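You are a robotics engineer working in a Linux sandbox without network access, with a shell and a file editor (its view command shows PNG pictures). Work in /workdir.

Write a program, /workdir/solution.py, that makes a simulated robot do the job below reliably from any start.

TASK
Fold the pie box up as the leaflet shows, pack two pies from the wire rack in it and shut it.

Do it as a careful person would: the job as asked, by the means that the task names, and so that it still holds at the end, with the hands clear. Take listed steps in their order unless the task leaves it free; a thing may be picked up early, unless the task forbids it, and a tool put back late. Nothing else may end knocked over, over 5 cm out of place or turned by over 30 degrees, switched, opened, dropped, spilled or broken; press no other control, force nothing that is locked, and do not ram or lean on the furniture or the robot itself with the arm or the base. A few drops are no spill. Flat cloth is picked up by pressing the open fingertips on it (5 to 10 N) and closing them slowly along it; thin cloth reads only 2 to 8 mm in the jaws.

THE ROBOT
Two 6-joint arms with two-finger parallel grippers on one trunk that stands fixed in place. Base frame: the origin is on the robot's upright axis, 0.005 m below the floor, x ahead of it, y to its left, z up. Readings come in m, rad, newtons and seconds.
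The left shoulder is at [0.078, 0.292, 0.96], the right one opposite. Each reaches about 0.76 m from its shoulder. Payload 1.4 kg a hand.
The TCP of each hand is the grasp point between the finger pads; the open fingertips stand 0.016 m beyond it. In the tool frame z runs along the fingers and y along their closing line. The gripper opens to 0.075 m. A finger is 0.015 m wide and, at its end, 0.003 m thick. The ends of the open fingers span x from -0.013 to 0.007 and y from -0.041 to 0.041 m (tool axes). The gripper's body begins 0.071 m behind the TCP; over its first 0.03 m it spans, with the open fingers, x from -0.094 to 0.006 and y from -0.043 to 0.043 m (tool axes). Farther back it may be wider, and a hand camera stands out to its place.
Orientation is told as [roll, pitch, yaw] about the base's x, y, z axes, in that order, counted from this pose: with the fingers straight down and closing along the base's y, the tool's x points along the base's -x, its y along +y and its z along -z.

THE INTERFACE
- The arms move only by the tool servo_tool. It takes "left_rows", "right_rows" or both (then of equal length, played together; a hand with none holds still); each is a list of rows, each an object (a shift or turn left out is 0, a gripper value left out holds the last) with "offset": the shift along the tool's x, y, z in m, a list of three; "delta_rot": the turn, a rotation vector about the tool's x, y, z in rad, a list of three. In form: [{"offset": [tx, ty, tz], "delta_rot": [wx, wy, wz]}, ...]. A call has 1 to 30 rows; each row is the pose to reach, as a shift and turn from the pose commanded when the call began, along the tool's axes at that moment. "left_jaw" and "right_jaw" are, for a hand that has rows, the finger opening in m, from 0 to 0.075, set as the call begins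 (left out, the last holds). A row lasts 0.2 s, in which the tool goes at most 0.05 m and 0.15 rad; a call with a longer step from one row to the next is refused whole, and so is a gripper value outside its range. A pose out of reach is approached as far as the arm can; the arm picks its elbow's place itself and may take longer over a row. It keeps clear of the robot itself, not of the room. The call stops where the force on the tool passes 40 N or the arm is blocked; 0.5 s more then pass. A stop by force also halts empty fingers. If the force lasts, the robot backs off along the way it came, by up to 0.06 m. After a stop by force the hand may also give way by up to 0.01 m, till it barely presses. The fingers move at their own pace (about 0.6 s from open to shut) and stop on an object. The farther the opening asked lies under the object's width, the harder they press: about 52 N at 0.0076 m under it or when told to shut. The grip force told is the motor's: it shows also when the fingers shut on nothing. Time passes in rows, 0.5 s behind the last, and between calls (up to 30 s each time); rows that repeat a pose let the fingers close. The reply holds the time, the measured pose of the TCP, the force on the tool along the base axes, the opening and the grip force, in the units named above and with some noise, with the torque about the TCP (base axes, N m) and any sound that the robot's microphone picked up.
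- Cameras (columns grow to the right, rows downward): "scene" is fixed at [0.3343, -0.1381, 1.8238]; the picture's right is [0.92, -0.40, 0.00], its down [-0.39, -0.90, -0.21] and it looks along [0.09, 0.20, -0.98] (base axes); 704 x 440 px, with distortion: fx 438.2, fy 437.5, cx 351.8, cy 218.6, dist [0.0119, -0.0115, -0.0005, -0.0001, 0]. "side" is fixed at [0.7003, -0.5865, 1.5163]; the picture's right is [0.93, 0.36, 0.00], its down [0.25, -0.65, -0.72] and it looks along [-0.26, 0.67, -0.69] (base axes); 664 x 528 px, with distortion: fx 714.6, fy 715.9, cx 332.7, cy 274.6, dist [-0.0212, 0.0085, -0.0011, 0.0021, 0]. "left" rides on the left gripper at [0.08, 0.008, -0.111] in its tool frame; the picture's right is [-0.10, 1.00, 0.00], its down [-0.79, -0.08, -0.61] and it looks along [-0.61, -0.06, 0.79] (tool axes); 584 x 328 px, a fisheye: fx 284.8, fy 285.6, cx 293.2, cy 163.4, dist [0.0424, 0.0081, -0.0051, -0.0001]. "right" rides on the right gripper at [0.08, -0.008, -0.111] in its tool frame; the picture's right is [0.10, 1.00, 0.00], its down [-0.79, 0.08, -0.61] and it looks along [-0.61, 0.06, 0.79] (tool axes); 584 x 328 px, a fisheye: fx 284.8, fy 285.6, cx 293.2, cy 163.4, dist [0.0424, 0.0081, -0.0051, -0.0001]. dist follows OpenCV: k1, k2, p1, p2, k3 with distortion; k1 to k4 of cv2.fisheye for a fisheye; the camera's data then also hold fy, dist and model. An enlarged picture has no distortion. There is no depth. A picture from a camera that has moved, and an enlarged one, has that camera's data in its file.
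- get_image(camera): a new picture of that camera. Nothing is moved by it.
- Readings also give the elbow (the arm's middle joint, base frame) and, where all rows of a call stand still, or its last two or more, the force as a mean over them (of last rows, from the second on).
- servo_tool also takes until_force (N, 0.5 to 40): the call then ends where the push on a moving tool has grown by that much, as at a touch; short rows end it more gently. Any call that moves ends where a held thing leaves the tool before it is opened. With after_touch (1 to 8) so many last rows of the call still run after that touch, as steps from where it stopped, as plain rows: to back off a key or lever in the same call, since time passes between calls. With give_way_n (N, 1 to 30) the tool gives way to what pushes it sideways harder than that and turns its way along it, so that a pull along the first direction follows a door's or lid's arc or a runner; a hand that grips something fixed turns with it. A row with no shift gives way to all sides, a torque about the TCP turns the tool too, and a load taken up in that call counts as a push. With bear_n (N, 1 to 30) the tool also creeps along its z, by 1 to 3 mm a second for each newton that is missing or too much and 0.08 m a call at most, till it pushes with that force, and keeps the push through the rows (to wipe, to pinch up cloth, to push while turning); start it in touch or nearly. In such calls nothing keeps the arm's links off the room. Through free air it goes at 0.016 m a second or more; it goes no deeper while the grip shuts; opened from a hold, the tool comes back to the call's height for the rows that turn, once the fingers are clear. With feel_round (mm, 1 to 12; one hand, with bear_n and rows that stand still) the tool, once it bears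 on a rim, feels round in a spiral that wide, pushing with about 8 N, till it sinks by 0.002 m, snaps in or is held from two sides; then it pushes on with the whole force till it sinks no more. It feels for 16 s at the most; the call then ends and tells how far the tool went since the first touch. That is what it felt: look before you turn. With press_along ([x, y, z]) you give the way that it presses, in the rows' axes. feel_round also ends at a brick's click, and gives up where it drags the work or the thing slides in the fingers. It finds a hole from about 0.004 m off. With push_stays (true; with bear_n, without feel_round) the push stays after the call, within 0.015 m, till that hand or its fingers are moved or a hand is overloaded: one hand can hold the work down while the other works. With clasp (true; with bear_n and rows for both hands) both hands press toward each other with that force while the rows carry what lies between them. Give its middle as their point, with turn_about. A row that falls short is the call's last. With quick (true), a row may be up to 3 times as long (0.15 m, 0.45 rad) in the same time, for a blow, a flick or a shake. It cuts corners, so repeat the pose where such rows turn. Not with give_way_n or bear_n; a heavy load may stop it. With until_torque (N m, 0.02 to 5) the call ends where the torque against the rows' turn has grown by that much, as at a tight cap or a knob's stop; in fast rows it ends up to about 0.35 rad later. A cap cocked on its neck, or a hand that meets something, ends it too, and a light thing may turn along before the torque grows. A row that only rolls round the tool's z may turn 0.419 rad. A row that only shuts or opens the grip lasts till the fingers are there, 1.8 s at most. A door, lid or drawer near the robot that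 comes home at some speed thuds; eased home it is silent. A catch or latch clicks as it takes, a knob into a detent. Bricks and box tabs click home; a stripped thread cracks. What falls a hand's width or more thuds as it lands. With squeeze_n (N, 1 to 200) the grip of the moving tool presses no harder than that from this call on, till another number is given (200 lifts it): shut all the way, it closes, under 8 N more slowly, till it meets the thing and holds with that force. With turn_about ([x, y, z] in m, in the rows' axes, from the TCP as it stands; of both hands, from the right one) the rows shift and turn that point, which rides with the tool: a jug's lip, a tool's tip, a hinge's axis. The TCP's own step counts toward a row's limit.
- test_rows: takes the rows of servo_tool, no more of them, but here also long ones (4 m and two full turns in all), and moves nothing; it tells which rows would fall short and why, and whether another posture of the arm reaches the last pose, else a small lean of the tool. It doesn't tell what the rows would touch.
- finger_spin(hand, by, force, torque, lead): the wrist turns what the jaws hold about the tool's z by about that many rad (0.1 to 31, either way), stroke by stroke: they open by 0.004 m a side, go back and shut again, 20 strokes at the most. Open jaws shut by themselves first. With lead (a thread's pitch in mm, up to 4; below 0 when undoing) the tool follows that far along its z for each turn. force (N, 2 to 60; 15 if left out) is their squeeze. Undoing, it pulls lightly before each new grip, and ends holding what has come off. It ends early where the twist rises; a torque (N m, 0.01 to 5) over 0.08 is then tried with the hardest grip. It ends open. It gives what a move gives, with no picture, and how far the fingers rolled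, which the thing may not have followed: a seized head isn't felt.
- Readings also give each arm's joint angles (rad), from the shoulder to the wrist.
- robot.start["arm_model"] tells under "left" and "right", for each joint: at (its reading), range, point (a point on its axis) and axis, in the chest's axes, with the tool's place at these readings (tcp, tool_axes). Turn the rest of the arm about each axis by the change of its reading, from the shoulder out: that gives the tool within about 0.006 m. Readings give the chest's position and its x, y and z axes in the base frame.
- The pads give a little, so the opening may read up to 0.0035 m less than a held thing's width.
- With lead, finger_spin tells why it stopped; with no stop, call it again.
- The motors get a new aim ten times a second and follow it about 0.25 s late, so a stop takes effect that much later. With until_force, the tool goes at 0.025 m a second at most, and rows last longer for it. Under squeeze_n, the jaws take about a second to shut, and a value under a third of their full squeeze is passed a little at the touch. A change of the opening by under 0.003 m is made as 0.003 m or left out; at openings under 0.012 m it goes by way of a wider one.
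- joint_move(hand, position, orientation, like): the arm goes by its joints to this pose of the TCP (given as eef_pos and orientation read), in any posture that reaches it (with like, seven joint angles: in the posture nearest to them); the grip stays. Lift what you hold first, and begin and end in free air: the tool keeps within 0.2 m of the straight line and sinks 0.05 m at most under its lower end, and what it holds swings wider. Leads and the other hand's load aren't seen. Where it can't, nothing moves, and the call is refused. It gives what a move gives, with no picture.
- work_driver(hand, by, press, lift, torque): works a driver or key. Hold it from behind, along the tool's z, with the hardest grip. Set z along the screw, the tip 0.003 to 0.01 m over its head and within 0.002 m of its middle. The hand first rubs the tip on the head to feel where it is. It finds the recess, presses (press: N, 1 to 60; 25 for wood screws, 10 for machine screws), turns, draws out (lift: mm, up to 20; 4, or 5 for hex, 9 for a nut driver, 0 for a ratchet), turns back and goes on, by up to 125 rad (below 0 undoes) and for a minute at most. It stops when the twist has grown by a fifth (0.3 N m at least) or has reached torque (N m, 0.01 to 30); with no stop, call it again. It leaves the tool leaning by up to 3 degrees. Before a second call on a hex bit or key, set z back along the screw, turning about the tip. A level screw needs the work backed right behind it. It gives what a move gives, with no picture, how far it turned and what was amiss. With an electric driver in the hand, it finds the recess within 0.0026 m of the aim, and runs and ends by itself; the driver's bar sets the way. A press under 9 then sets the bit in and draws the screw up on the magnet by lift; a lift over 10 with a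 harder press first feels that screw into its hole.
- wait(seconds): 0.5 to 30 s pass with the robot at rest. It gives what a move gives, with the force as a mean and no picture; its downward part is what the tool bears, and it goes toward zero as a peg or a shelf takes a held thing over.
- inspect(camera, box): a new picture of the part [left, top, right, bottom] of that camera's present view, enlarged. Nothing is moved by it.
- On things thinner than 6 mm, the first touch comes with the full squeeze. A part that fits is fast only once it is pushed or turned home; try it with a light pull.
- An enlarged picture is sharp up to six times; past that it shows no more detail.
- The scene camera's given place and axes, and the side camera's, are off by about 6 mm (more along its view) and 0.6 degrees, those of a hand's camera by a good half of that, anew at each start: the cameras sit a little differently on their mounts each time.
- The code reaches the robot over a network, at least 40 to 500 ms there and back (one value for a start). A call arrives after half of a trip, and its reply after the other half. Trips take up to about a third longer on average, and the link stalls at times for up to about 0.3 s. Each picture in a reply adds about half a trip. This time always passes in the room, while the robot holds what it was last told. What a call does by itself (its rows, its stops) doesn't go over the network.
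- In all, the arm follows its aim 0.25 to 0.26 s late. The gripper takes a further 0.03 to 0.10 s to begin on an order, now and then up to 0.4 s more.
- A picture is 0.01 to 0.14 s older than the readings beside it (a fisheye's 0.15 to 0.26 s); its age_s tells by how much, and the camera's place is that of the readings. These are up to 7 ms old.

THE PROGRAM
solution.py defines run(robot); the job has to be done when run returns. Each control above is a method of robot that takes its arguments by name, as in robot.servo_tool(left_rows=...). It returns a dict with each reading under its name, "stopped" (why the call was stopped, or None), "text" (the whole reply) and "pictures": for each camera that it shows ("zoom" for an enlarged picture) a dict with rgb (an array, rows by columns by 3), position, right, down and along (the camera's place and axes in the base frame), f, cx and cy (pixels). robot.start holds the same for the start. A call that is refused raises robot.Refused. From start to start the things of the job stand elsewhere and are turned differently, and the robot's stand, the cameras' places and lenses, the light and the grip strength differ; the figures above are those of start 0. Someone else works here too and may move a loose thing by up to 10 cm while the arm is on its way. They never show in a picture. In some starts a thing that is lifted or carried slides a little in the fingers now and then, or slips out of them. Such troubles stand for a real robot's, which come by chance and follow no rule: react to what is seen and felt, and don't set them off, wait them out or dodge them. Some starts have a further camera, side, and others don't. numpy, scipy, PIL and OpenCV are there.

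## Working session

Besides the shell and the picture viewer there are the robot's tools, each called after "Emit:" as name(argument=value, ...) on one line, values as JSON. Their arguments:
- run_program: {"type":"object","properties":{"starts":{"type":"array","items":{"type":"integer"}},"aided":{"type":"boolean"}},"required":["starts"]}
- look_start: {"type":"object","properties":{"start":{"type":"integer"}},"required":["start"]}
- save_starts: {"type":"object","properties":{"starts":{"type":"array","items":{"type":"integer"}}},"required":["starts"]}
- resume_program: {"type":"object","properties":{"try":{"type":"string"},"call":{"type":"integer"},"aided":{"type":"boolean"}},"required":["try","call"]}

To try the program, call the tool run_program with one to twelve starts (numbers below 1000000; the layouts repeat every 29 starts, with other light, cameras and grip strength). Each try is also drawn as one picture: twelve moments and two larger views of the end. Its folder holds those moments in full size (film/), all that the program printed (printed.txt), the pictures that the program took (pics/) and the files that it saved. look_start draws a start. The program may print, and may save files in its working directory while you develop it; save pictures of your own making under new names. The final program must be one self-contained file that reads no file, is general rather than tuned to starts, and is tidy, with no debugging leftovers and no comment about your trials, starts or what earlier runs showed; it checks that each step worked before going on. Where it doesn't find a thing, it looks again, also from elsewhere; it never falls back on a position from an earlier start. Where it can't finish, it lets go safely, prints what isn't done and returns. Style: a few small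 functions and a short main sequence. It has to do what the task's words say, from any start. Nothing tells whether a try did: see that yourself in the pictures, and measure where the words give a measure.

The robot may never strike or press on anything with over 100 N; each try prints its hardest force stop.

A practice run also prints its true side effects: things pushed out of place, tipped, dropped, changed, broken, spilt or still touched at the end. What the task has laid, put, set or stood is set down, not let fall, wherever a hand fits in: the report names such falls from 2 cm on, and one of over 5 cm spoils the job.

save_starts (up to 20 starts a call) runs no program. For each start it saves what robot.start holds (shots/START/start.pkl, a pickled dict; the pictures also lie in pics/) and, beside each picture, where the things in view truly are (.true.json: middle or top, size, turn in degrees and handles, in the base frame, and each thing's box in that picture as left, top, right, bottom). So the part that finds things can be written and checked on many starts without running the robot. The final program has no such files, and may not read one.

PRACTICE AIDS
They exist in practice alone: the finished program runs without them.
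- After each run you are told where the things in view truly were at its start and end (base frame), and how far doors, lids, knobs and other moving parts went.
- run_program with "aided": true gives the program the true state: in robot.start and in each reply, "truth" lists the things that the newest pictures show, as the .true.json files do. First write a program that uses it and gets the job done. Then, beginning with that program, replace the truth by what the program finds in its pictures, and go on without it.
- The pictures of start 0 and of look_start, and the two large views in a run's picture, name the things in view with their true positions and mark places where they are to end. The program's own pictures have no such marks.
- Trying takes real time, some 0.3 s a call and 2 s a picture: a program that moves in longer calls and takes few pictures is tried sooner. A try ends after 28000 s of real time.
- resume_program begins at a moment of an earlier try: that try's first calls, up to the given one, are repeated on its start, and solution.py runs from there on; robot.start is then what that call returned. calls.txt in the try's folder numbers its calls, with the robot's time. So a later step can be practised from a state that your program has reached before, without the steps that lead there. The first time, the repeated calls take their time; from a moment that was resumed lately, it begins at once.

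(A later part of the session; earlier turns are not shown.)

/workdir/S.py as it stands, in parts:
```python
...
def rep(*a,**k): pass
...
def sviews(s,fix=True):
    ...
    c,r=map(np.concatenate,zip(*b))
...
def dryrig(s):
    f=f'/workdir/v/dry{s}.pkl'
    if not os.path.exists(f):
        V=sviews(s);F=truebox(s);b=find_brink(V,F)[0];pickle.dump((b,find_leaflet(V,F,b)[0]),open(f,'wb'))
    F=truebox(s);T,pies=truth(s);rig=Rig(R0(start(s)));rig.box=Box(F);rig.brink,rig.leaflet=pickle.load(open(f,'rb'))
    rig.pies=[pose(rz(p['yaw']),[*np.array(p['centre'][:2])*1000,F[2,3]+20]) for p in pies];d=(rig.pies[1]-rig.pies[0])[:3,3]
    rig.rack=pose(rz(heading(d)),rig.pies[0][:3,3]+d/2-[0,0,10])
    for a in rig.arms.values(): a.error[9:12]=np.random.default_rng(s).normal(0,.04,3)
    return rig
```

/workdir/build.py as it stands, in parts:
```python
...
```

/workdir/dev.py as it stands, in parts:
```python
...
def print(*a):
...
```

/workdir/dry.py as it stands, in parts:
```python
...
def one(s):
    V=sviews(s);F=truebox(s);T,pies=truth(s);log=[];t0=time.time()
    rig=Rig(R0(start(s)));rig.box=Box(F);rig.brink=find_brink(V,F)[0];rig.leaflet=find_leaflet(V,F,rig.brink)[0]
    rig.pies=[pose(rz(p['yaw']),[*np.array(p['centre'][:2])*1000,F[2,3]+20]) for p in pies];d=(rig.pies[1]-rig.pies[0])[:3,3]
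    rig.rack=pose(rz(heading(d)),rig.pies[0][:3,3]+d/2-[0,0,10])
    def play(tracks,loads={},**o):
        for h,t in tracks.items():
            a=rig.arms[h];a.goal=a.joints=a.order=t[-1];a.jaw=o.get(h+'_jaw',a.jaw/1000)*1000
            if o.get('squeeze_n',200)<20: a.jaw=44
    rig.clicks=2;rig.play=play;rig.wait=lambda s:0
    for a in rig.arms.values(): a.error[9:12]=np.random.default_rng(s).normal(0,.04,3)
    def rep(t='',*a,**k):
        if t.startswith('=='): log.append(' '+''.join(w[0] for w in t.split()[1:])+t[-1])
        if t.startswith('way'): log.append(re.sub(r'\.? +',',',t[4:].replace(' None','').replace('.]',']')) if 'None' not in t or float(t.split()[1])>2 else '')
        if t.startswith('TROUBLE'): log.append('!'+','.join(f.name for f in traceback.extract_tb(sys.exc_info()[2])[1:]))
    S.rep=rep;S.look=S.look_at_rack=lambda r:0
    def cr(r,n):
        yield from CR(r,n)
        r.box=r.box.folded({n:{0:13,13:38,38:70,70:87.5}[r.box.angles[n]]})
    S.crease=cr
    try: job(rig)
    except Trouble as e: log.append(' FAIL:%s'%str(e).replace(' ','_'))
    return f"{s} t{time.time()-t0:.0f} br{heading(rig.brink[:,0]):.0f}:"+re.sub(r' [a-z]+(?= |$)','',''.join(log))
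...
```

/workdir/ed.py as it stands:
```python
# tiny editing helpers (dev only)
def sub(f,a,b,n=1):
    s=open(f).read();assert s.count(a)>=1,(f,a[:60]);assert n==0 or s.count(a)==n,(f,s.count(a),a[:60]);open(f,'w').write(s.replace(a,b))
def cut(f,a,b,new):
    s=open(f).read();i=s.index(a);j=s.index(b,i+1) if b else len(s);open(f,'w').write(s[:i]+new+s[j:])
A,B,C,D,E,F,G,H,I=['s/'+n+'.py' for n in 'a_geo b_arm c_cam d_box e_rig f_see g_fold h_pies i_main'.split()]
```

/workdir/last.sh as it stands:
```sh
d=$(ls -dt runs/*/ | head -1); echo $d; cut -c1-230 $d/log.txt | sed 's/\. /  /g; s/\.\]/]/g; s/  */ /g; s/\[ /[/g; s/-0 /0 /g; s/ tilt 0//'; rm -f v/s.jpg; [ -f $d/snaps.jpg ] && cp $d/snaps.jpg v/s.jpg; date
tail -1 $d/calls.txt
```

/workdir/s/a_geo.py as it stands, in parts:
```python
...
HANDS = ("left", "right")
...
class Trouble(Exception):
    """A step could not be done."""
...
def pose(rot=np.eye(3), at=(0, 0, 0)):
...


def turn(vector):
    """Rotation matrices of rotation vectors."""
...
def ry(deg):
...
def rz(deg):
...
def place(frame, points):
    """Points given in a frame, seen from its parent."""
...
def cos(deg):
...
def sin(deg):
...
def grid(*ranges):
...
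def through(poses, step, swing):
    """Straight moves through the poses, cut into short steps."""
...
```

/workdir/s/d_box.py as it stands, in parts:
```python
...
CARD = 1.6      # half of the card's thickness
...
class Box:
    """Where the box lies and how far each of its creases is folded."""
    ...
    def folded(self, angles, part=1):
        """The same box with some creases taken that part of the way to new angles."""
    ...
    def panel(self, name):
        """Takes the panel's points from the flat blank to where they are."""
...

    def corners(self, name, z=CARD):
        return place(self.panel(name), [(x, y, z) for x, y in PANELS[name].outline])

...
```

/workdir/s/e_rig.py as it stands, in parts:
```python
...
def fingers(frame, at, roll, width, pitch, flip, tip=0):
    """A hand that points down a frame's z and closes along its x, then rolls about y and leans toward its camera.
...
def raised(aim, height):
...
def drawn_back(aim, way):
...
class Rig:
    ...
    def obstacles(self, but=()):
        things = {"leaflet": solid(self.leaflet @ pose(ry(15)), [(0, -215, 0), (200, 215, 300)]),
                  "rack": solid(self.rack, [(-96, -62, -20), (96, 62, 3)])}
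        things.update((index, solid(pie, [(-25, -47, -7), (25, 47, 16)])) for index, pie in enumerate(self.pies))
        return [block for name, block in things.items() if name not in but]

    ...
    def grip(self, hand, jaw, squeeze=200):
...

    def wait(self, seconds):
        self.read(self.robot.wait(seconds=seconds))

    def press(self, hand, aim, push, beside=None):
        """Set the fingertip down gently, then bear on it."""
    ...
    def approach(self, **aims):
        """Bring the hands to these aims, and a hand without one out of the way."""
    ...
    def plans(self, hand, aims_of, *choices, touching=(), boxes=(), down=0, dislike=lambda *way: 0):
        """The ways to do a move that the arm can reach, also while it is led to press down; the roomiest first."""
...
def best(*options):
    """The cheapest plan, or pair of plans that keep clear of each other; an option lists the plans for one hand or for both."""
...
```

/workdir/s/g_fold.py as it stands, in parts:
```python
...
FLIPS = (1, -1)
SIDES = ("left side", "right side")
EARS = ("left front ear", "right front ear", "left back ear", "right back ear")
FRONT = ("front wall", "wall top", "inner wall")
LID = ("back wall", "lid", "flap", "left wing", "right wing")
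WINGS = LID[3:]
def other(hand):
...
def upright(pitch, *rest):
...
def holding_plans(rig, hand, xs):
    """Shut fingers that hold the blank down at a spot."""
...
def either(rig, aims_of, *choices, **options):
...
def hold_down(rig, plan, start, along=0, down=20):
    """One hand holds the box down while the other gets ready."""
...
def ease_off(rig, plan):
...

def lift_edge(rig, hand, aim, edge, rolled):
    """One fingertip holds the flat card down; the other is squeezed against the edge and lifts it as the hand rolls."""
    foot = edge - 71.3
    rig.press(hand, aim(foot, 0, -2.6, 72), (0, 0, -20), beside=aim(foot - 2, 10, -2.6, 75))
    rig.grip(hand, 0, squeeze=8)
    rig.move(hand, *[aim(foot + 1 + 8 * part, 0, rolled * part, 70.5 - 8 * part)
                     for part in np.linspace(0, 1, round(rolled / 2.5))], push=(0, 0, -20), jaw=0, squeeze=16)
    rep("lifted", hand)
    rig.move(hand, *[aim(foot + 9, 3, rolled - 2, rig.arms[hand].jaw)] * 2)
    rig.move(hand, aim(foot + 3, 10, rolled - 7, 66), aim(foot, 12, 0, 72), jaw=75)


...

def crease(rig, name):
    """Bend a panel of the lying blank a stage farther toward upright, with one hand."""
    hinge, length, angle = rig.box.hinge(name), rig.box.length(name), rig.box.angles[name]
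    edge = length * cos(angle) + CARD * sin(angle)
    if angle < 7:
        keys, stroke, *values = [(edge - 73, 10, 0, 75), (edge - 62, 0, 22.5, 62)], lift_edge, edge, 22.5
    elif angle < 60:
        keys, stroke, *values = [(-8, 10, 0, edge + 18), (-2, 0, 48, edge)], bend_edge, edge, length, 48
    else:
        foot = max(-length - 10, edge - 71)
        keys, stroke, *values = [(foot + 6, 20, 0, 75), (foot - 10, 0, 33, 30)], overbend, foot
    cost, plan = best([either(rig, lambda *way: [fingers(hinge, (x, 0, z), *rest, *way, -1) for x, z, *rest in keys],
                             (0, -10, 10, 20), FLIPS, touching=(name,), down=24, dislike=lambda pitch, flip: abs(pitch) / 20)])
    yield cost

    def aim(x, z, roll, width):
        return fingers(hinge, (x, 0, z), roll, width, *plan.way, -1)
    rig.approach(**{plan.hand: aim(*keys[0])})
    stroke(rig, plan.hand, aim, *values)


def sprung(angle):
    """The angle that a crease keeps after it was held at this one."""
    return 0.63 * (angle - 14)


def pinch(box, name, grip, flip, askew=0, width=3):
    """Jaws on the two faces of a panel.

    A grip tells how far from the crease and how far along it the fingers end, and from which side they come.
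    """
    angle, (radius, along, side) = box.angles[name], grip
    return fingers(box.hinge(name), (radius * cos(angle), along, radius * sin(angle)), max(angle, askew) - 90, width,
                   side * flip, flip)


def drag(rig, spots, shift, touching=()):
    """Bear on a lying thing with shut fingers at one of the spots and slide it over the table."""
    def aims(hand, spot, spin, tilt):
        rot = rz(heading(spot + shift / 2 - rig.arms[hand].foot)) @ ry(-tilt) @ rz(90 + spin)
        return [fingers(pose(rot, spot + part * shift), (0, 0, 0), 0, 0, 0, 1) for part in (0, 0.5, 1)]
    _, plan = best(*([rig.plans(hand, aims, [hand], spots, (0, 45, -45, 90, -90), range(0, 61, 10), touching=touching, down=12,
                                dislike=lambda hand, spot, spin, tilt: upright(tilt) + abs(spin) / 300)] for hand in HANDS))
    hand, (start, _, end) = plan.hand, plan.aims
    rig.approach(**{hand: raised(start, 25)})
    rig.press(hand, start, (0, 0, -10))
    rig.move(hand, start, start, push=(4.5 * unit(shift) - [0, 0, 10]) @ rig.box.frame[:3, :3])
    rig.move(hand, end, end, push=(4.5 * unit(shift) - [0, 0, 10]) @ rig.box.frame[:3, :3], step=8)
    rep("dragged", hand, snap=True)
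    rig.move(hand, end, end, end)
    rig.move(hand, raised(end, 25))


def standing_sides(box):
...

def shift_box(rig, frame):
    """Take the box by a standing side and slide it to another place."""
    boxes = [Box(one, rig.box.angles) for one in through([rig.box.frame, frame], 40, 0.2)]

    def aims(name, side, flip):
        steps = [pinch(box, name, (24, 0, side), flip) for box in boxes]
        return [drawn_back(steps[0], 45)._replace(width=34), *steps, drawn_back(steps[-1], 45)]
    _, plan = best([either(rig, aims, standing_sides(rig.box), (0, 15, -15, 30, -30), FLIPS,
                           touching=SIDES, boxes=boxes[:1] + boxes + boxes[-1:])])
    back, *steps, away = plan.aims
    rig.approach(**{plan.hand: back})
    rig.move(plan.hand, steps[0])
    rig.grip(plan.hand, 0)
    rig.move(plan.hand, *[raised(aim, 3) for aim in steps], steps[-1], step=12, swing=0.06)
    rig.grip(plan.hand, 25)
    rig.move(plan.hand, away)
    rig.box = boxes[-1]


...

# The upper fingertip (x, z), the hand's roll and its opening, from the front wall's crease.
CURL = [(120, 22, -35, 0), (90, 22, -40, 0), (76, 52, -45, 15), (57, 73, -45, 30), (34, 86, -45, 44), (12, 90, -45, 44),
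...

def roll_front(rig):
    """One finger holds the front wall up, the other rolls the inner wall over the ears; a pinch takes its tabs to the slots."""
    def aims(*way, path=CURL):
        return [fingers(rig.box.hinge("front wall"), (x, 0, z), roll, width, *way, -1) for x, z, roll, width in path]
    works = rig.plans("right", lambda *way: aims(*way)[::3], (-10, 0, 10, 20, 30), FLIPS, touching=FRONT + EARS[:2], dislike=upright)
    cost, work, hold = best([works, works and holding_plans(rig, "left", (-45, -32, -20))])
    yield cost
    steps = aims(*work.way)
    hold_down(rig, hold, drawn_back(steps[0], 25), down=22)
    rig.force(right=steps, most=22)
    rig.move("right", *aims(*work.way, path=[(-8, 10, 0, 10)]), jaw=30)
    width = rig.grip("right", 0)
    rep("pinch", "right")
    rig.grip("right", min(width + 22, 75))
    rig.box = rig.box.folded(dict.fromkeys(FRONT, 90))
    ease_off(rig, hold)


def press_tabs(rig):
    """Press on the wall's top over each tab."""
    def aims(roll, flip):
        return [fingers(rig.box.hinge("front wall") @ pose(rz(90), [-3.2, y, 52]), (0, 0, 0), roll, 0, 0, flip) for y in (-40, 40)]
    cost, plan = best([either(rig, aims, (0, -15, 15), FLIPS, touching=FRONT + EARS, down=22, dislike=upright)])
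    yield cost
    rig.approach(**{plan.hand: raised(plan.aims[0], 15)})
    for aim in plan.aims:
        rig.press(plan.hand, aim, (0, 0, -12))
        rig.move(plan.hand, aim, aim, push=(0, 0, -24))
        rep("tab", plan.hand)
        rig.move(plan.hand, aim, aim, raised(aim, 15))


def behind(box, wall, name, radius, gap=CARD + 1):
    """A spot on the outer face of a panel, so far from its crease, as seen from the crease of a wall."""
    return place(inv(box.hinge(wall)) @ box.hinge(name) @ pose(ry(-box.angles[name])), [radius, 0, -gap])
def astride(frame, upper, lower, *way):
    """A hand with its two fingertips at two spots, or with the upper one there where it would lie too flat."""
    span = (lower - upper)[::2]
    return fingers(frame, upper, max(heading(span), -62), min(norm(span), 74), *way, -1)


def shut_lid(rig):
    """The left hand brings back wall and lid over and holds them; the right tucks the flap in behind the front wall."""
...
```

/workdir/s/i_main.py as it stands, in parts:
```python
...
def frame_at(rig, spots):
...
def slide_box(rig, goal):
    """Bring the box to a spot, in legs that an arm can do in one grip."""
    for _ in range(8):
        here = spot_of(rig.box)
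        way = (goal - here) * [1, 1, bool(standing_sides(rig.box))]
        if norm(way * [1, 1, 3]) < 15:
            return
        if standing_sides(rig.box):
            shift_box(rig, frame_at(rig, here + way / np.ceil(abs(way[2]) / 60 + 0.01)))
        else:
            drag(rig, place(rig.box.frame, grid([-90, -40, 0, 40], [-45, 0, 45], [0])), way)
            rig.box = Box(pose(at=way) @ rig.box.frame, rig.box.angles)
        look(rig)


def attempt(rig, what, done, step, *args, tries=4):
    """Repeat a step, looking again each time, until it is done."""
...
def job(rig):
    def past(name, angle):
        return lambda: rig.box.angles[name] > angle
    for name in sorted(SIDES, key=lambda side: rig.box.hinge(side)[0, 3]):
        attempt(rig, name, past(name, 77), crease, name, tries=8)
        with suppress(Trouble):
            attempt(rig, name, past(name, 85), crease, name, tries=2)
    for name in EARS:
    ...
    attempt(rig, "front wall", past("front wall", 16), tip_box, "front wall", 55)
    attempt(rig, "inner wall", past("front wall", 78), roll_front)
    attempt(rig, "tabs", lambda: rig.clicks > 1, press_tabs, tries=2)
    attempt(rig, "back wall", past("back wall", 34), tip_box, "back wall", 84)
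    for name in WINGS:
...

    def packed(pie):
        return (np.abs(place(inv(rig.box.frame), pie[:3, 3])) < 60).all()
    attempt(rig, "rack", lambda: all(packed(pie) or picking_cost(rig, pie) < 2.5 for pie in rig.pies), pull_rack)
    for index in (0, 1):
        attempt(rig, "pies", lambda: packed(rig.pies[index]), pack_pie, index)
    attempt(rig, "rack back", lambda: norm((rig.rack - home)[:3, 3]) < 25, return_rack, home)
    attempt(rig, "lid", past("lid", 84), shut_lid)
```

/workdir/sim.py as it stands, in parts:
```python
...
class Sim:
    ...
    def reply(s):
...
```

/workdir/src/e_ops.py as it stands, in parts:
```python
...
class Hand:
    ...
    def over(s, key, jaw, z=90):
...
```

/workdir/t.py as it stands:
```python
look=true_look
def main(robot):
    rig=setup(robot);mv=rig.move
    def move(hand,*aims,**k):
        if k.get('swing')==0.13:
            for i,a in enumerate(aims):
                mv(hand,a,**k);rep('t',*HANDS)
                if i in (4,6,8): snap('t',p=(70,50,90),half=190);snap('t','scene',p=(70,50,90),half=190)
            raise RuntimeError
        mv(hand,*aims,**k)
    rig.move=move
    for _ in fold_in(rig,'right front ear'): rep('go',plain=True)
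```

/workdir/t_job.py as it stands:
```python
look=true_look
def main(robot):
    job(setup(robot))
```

```bash
cd /workdir && sh last.sh
```

```text
runs/061_start5/
resume c390 [0 0 0] -0/0 |LS87 RS89 LF93 LB-11 RB-18 RF-18
plan 1.79 [l, 1.04, 160, 43, 5.0, 100.0, -1, 45, r, 0.32, 160, -35, -45, 35, 15]
ready c397 [0 0 0] -0/0 | |e[-1 3 9] w70 P[1 0 -3]
shut c399 [0 1 0] 0/0 |RF26 |e[-1 0 -1] w2 P[0 0 0]
t c400 [0 1 1] 0/0 |RF41 |e[-1 0 -1] w2 P[0 0 0] |e[1 -1 -1] w0 P[0 1 -16]
t c401 [0 1 1] 0/0 |RF56 |e[-1 0 0] w2 P[0 0 0] |e[1 -1 -1] w0 P[0 1 -16]
t c402 [0 1 1] 0/0 |RF71 |e[0 2 0] w2 P[0 0 0] |e[1 -1 -1] w0 P[0 1 -16]
t c403 [0 1 1] 0/0 |RF86 |e[0 4 0] w2 P[0 -1 0] |e[1 -1 -1] w0 P[0 1 -16]
t c404 [0 1 1] 0/0 |RF100 |e[2 6 0] w2 P[0 0 0] |e[1 -1 -1] w0 P[0 1 -16]
t c407 [0 1 1] 0/0 |RF115 |e[3 7 0] w2 P[0 -1 0] |e[1 -1 -1] w0 P[0 1 -16]
t c408 [0 1 1] 0/1 |RF130 |e[3 9 1] w2 P[0 -1 -1] |e[1 -1 -1] w0 P[0 1 -16]
t c411 [0 2 1] -0/0 |RF138 |e[7 6 1] w2 P[-1 0 -1] |e[1 -1 -1] w0 P[0 1 -16]
t c412 [0 25 2] -10/2 |RS93 FW-6 RF140 IW3 |e[18 11 2] w2 P[-3 0 -1] |e[-3 -3 -1] w0 P[1 1 -16]
EXC RuntimeError() [('run', 1472), ('main', 1487), ('turn_panel', 1097), ('move', 1484)]
END [('344 167 26', 1), ('327 80 25', 1)] LS87 RS93 LF92 LB-11 RB-18 FW-6 WT2 BW2 LID0 FL0 LW0 RW0 RF140 IW3
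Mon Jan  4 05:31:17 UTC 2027
417 706.9 s inspect
```

View /workdir/v/s.jpg

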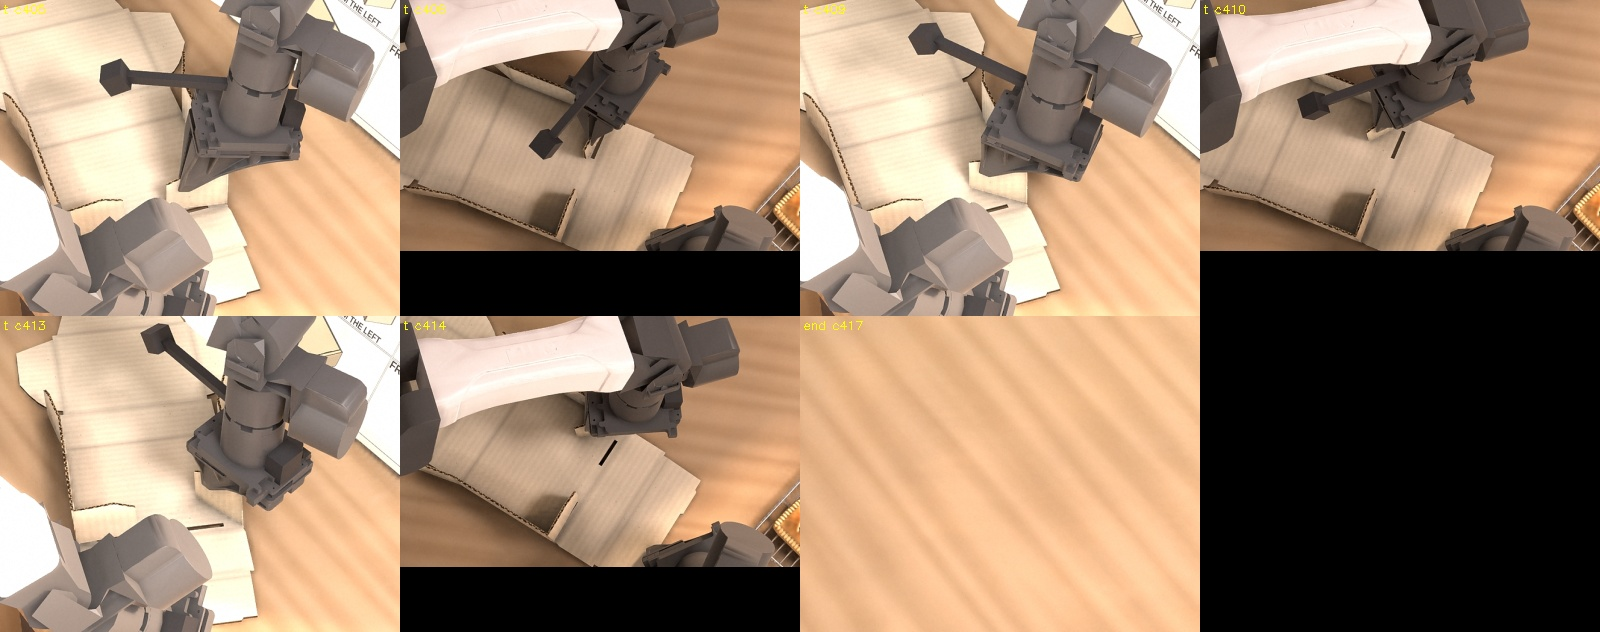

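```bash
cd /workdir && cp t_job.py t.py && python3 - <<'X'
from ed import *
cut(G,"def crease(","def sprung(",'''def crease(rig, name):
    """Bend a panel of the lying blank a stage farther toward upright, with one hand."""
    hinge, length, angle = rig.box.hinge(name), rig.box.length(name), rig.box.angles[name]
    edge = length * cos(angle) + CARD * sin(angle)
    if angle < 7:
        stroke, foot, width, rolls, after = lift_edge, edge - 71.3, 75, [22.5], 10
    elif angle < 60:
        stroke, foot, width, rolls, after = bend_edge, -5, edge + 18, [48, 38, 28], min(angle + 28, 70)
    else:
        stroke, foot, width, rolls, after = overbend, max(-length - 10, edge - 69), 75, [33], 87

    def aim(x, z, roll, width, *way):
        return fingers(hinge, (foot + x, 0, z), roll, width, *way or plan.way[1:], -1)
    cost, plan = best([either(rig, lambda roll, *way: [aim(0, 15, 0, width, *way), aim(0, 0, roll, width - 18, *way)],
                              rolls, (0, -10, 10, 20, -20), FLIPS, touching=(name,), down=22,
                              dislike=lambda roll, pitch, flip: (rolls[0] - roll) / 12 + abs(pitch) / 20)])
    yield cost
    rig.approach(**{plan.hand: plan.aims[0]})
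    stroke(rig, plan.hand, aim, edge, plan.way[0])
    rig.box = rig.box.folded({name: after})


''')
cut(G,"def lift_edge(","def crease(",'''def lift_edge(rig, hand, aim, edge, roll):
    """One fingertip holds the flat card down; the other is squeezed against the edge and lifts it as the hand rolls."""
    rig.press(hand, aim(0, 0, -2.6, 72), (0, 0, -20), beside=aim(-2, 10, -2.6, 75))
    rig.grip(hand, 0, squeeze=8)
    rig.move(hand, *[aim(1 + 8 * part, 0, roll * part, 70.5 - 8 * part) for part in np.linspace(0, 1, 9)],
             push=(0, 0, -20), jaw=0, squeeze=16)
    rep("lifted", hand)
    rig.move(hand, *[aim(9, 3, roll - 2, rig.arms[hand].jaw)] * 2)
    rig.move(hand, aim(3, 10, roll - 7, 66), aim(0, 12, 0, 72), jaw=75)


def bend_edge(rig, hand, aim, edge, roll):
    """Span the panel from its crease to its edge and roll the hand."""
    rig.press(hand, aim(0, 0, -2.6, edge + 12), (0, 0, -11), beside=aim(-3, 10, -2.6, edge + 18))
    rig.move(hand, aim(3, 0, roll, rig.grip(hand, 0, squeeze=13)), push=(0, 0, -8), swing=0.08)
    rig.wait(2)
    rep("bent", hand)
    width = rig.arms[hand].jaw
    eased = max(0.62 * roll - 11 - 0.38 * np.degrees(np.arccos(min(width / 51, 1))), 0)
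    rig.move(hand, aim(3, 1, eased, width))
    rig.move(hand, *[aim(width / 3 - 20, 8, eased, 60 + width / 4)] * 2, aim(width / 2 - 25, 12, 0, 75), jaw=75)


def overbend(rig, hand, aim, edge, roll):
    """One fingertip holds the card down inside while the other closes and pushes the panel far over."""
    rig.press(hand, aim(-2, 0, -2.6, 72), (0, 0, -16), beside=aim(0, 10, -2.6, 75))
    for width, inward in zip((64, 58, 52, 46, 40, 35, 30, 26), (0, 0, 0, 0, 0, 3, 6, 8)):
        rig.move(hand, aim(-inward, 0, roll, width), push=(0, 0, -22 - inward / 4), jaw=width, swing=0.07)
        rep("over", hand)
    rig.wait(6)
    rep("bent", hand)
    for width in (38, 50, 62, 75):
        rig.move(hand, aim(0, 0, roll, width), push=(0, 0, -14), jaw=width)
    rig.move(hand, aim(4, 10, 0, 75))


''')
cut(G,"def pinch(","def drag(",'''def pinch(box, name, grip, askew=0, width=3):
    """Jaws on the two faces of a panel.

    A grip tells how far from the crease and along it the fingers end, from which side they come, and which way round.
    """
    angle, (radius, along, side, flip) = box.angles[name], grip
    return fingers(box.hinge(name), (radius * cos(angle), along, radius * sin(angle)), angle + askew - 90, width, side * flip, flip)


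''')
cut(G,"def shift_box(","# The upper fingertip",'''def lead_box(rig, boxes, sides):
    """Take the box by one of these sides, which sets that side upright, and lead it through these states."""
    def aims(name, *grip):
        steps = [pinch(box.folded({name: min(box.angles[name] + 15, 92)}), name, (20, *grip)) for box in boxes]
        return [drawn_back(steps[0], 50)._replace(width=34), *steps, drawn_back(steps[-1], 50)]
    cost, plan = best([either(rig, aims, sides, (0, -20, 20), (0, 15, -15, 30, -30, 40, -40), FLIPS,
                              touching=SIDES, boxes=boxes[:1] + boxes + boxes[-1:])])
    yield cost
    back, *steps, away = plan.aims
    rig.approach(**{plan.hand: back})
    rig.move(plan.hand, steps[0])
    rig.take(plan.hand)
    rig.move(plan.hand, *[raised(aim, 2) for aim in steps], steps[-1], step=10, swing=0.05)
    rep("led", plan.hand)
    rig.box = boxes[-1]
    rig.grip(plan.hand, 25)
    rig.move(plan.hand, away)


def square_side(rig, name):
    return lead_box(rig, [rig.box], [name])


def shift_box(rig, frame):
    return lead_box(rig, [Box(one, rig.box.angles) for one in through([rig.box.frame, frame], 40, 0.2)], standing_sides(rig.box))


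def tip_box(rig, name, end):
    """Tip the box over a wall's crease and back, so that the table folds that wall."""
    hinge, angles = rig.box.hinge(name), np.linspace(0, end, round(end / 14))
    return lead_box(rig, [Box(hinge @ pose(ry(angle)) @ inv(hinge) @ rig.box.frame, {**rig.box.angles, name: max(angle, sprung(end) - 5)})
                          for angle in [*angles, end, end, *angles[::-1]]], SIDES)


def turn_panel(rig, name, ends, grips, touching=()):
    """Take a panel by its faces and turn it about its crease while the other hand holds the box down.

    Jaws that start askew turn the panel as they shut, which spares the wrist some of the turn.
    """
    box, start = rig.box, rig.box.angles[name]
    spots = [-30, 0, 30] + [-200, -150, -95] * int(box.angles["back wall"] < 6) + [95, 160] * int(box.angles["front wall"] < 6)

    def aims(end, grip, askew, count=5):
        ready = pinch(box, name, grip, askew, 34 + 0.8 * askew)
        return [drawn_back(ready, 45), ready] + [pinch(box.folded({name: angle}), name, grip)
                                                 for angle in np.linspace(start + askew, end, count)]

    def dislike(end, grip, askew):
        return ends.index(end) * 0.7 + grips.index(grip) / len(grips) / 3 + askew / 100
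    works = [rig.plans(hand, aims, ends, grips, (0, 25, 45), touching=(name, *touching), dislike=dislike) for hand in HANDS]
    cost, work, hold = best(*((work, holding_plans(rig, other(work[0].hand), spots)) for work in works if work))
    yield cost
    (end, grip, askew), (back, ready, taken, *turned) = work.way, aims(*work.way, 10)
    hold_down(rig, hold, back, down=16)
    rig.move(work.hand, ready)
    rep("ready", work.hand, snap=True)
    rig.move(work.hand, taken, step=8, jaw=20 + askew / 4)
    rig.take(work.hand)
    rig.move(work.hand, *turned, swing=0.13)
    rig.wait(3)
    rep("turned", work.hand, snap=True)
    rig.box = box.folded({name: sprung(end)})
    eased = [pinch(box.folded({name: angle}), name, grip) for angle in np.linspace(end, max(sprung(end), start + askew), 9)]
    rig.move(work.hand, *eased, swing=0.14)
    rig.grip(work.hand, 18)
    rig.move(work.hand, drawn_back(eased[-1], 45))
    ease_off(rig, hold)


def fold_in(rig, name):
    """Fold an ear or a wing so far over that it stays square; where the wrist can't turn that far, part of the way.

    Fingers whose wide side faces the crease have to lean away from it, and on a wing they would meet the flap.
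    """
    up = int(np.sign(rig.box.hinge(name)[2, 1]))
    radius, along, last, touching = (46, 3, 160, ()) if name in EARS else (34, 8, 156, LID[1:3])
    sides = [(side, up) for side in (90, 80, 100, 70, 110, 60)] + [(side, -up) for side in (75, 65, 85, 55) if name in EARS]
    return turn_panel(rig, name, [last] + [end for end in (135, 105) if sprung(end) > rig.box.angles[name] + 15],
                      [(radius, along * up, side * up, flip) for side, flip in sides], touching)


def fold_flap(rig):
    """The flap is left springy, so that it clamps the shut lid."""
    return turn_panel(rig, "flap", [104], list(product([20], [0], (0, 20, -20, 40, -40, 60, -60), FLIPS)))


''')
cut(G,'    width = rig.grip("right", 0)','    rig.box = rig.box.folded(dict.fromkeys(FRONT, 90))','    clinch(rig, "right")\n')
sub(G,'def roll_front(','''def clinch(rig, hand):
    """Pinch the double wall hard, which takes its tabs to the slots, then lightly, which lets them sink in."""
    width = rig.grip(hand, 0)
    rep("pinch", hand)
    rig.grip(hand, 0, squeeze=7)
    rig.wait(2)
    rep("eased %.0f" % rig.reply[hand + "_grasp_force"], hand)
    rig.grip(hand, min(width + 22, 75))


def roll_front(''')
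sub(G,"the other rolls the inner wall over the ears; a pinch takes its tabs to the slots.","the other rolls the inner wall over the ears.")
cut(G,'def press_tabs','        rig.press(plan.hand, aim, (0, 0, -12))','''def press_tabs(rig):
    """Pinch the double wall, then press on its top over each tab."""
    def aims(spin, lean, flip):
        wall = rig.box.hinge("front wall") @ pose(at=[-3.2, 0, 0])
        return [fingers(wall, (0, 0, z), 0, 36, lean, flip) for z in (10, 67)] + [
            fingers(wall @ pose(rz(spin), [0, y, 52]), (0, 0, 0), 0, 0, 0, flip) for y in (-40, 40)]
    cost, plan = best([either(rig, aims, (90, -90, 50, -50), (0, -15, 15), FLIPS, touching=FRONT + EARS, down=22,
                              dislike=lambda spin, lean, flip: upright(lean) - abs(spin) / 90 + 1)])
    yield cost
    astride, above, *tops = plan.aims
    rig.approach(**{plan.hand: astride})
    clinch(rig, plan.hand)
    rig.move(plan.hand, above)
    rig.move(plan.hand, raised(tops[0], 15), jaw=0)
    for aim in tops:
''')
sub(G,"    astride, above, *tops = plan.aims\n    rig.approach(**{plan.hand: astride})","    low, above, *tops = plan.aims\n    rig.approach(**{plan.hand: low})")
sub(G,"min(norm(span), 74), *way, -1)","min(norm(span), 74, upper[2] - 8), *way, -1)")
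sub(E,"    def wait(self, seconds):",'''    def take(self, hand):
        if not 1 < self.grip(hand, 0) < 8:
            raise Trouble("the jaws did not get hold of the card")

    def wait(self, seconds):''')
sub(I,"            shift_box(rig, frame_at(rig, here + way / np.ceil(abs(way[2]) / 60 + 0.01)))","            list(shift_box(rig, frame_at(rig, here + way / np.ceil(abs(way[2]) / 60 + 0.01))))")
sub(I,'''    attempt(rig, "inner wall"''','''    for name in SIDES:
        with suppress(Trouble):
            attempt(rig, name, past(name, 86), square_side, name, tries=1)
    attempt(rig, "inner wall"''')
sub(I,'past("back wall", 34)','past("back wall", 28)')
sub('dry.py',"rig.clicks=2;","rig.take=lambda h:0;rig.clicks=2;")
sub('dry.py',"    S.crease=cr\n","")
cut('dry.py',"    V=sviews(s)","    def play","    log=[];t0=time.time();rig=dryrig(s)\n")
X
cat > x.py <<'E'
import S
from S import *
import warnings;warnings.simplefilter('ignore')
ang={**dict.fromkeys(SIDES+EARS+FRONT+WINGS,90),'back wall':36,'flap':56}
B=best
for s in (5,24):
  rig=dryrig(s)
  def bst(o):
    try: r=B(o)
    except Trouble: got.append('L' if not o[0] else 'R' if not o[1] else 'C');raise
    got.append('%.0f'%r[0]);return r
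  S.best=bst;S.TOO_TIGHT=99
  for hd in (-97,-85,-73,-61,-49):
    row=[]
    for x in (385,435,485):
      for y in (30,90,150,210):
        rig.box=Box(pose(rz(hd),[x,y,rig.box.frame[2,3]]),ang);got=[]
        if place(inv(rig.brink)@rig.box.frame,grid([-69,69],[-82,82],[0]))[:,0].min()<-10: row.append('  -  ');continue
        with suppress(Trouble): next(shut_lid(rig))
        row.append('/'.join(got).center(5))
      row.append('|')
    print(hd,' '.join(row))
E
python3 x.py
```

```text
-97   -    1/1   0/1   1/1  |  1/1  14/14  4/5   2/4  | 93/93   L     L     L   |
-85   -    0/0   0/0   1/1  |  0/0   1/1   1/1   1/1  |  1/1   1/1   3/4   2/R  |
-73   -    0/0   1/1   1/2  |  0/0   0/0   0/0   1/R  |  0/0   0/0   1/0   1/2  |
-61   -    1/1    L     L   |  1/1   1/1   1/1   1/R  |  1/0   1/1   1/R    R   |
-49   -     L     L     L   |  2/2   2/2   1/1    L   |  1/1    R     R     R   |
-97   -     -     L     L   |   -     L     L     L   | 51/51   L     L     L   |
-85   -     -     L     L   |   -    1/1    L     L   |   -    9/10   L     L   |
-73   -     -     L   56/56 |   -    1/1  29/30   L   |   -    1/1   1/1    L   |
-61   -     -     L   72/72 |   -    2/3    L     L   |  1/0   1/1   1/R    R   |
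-49   -     -     L     L   |   -    2/2  50/50   L   |  1/1    R     R     L   |
```

```bash
cd /workdir && time python3 dry.py "[27,24,3,5]"
```

```text
27 t128 br57: iwl1.5,[385,190,-85] lwg1.2,[485,110,-73] rwg1.7,[435,150,-61] rwg0.7,[435,150,-49] fp1.3,[385,190,-85] ps0.7,[385,190,-97] ldinf!shut_lid,best ldinf!shut_lid,best ldinf!shut_lid,best ldinf!shut_lid,best FAIL:lid
24 t167 br53: rfer1.8,[385,150,-85] lwg1.0,[485,110,-73] rwg1.7,[435,110,-61] fp1.3,[385,150,-73] rk0.9,[360,190,-73] ldinf!shut_lid,best ldinf!shut_lid,best ldinf!shut_lid,best ldinf!shut_lid,best FAIL:lid
3 t4 br-0: rse!crease,lift_edge,press,move,track rse!crease,lift_edge,press,move,track rse!crease,lift_edge,press,move,track rse!crease,lift_edge,press,move,track rse!crease,lift_edge,press,move,track rse!crease,lift_edge,press,move,track rse!crease,lift_edge,press,move,track rse!crease,lift_edge,press,move,track FAIL:right_side
5 t118 br44: rfer1.7,[385,110,-85] lwg1.1,[460,30,-85] rwg1.3,[410,110,-61] fp1.5,[385,150,-85] ps1.1,[385,230,-97] ldinf!shut_lid,best ldinf!shut_lid,best ldinf!shut_lid,best ldinf!shut_lid,best FAIL:lid
real	4m11.037s
user	6m50.029s
sys	0m2.035s
```

```bash
cd /workdir && python3 - <<'X'
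from ed import *
sub(G,'''    cost, plan = best([either(rig, lambda roll, *way: [aim(0, 15, 0, width, *way), aim(0, 0, roll, width - 18, *way)],
                              rolls,''','''
    def aims(roll, *way):
        return [aim(0, 15, -3, width, *way), aim(3, 0, -3, width, *way), aim(0, 0, roll, width - 18, *way)]
    cost, plan = best([either(rig, aims, rolls,''')
sub(E,"for index, pie in enumerate(self.pies))","for index, pie in enumerate(self.pies)\n                      if not self.box.holds(pie))")
sub(D,"    def corners(self",'''    def holds(self, thing):
        return (np.abs(place(inv(self.frame), thing[:3, 3])) < 60).all()

    def corners(self''')
sub(I,'''
    def packed(pie):
        return (np.abs(place(inv(rig.box.frame), pie[:3, 3])) < 60).all()
''','')
sub(I,"all(packed(pie) or","all(rig.box.holds(pie) or")
sub(I,'''lambda: packed(rig.pies[index]), pack_pie, index)
''','''lambda: rig.box.holds(rig.pies[index]), pack_pie, index)
    rig.pies = []
''')
X
python3 build.py; (python3 dry.py "[27,24,3,5,26,10,16,0,2,4,6,7,8,9,11,13,14,15,17,18,19,20,21,22,23,25,28]" > dry.out 2>&1 &) ; sleep 150; cat dry.out
```

```text
27 t119 br57: iwl1.5,[385,190,-85] lwg1.2,[485,110,-73] rwg1.7,[435,150,-61] rwg0.7,[435,150,-49] fp1.3,[385,190,-85] ps0.7,[385,190,-97] ld0.8,[385,190,-85]
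```

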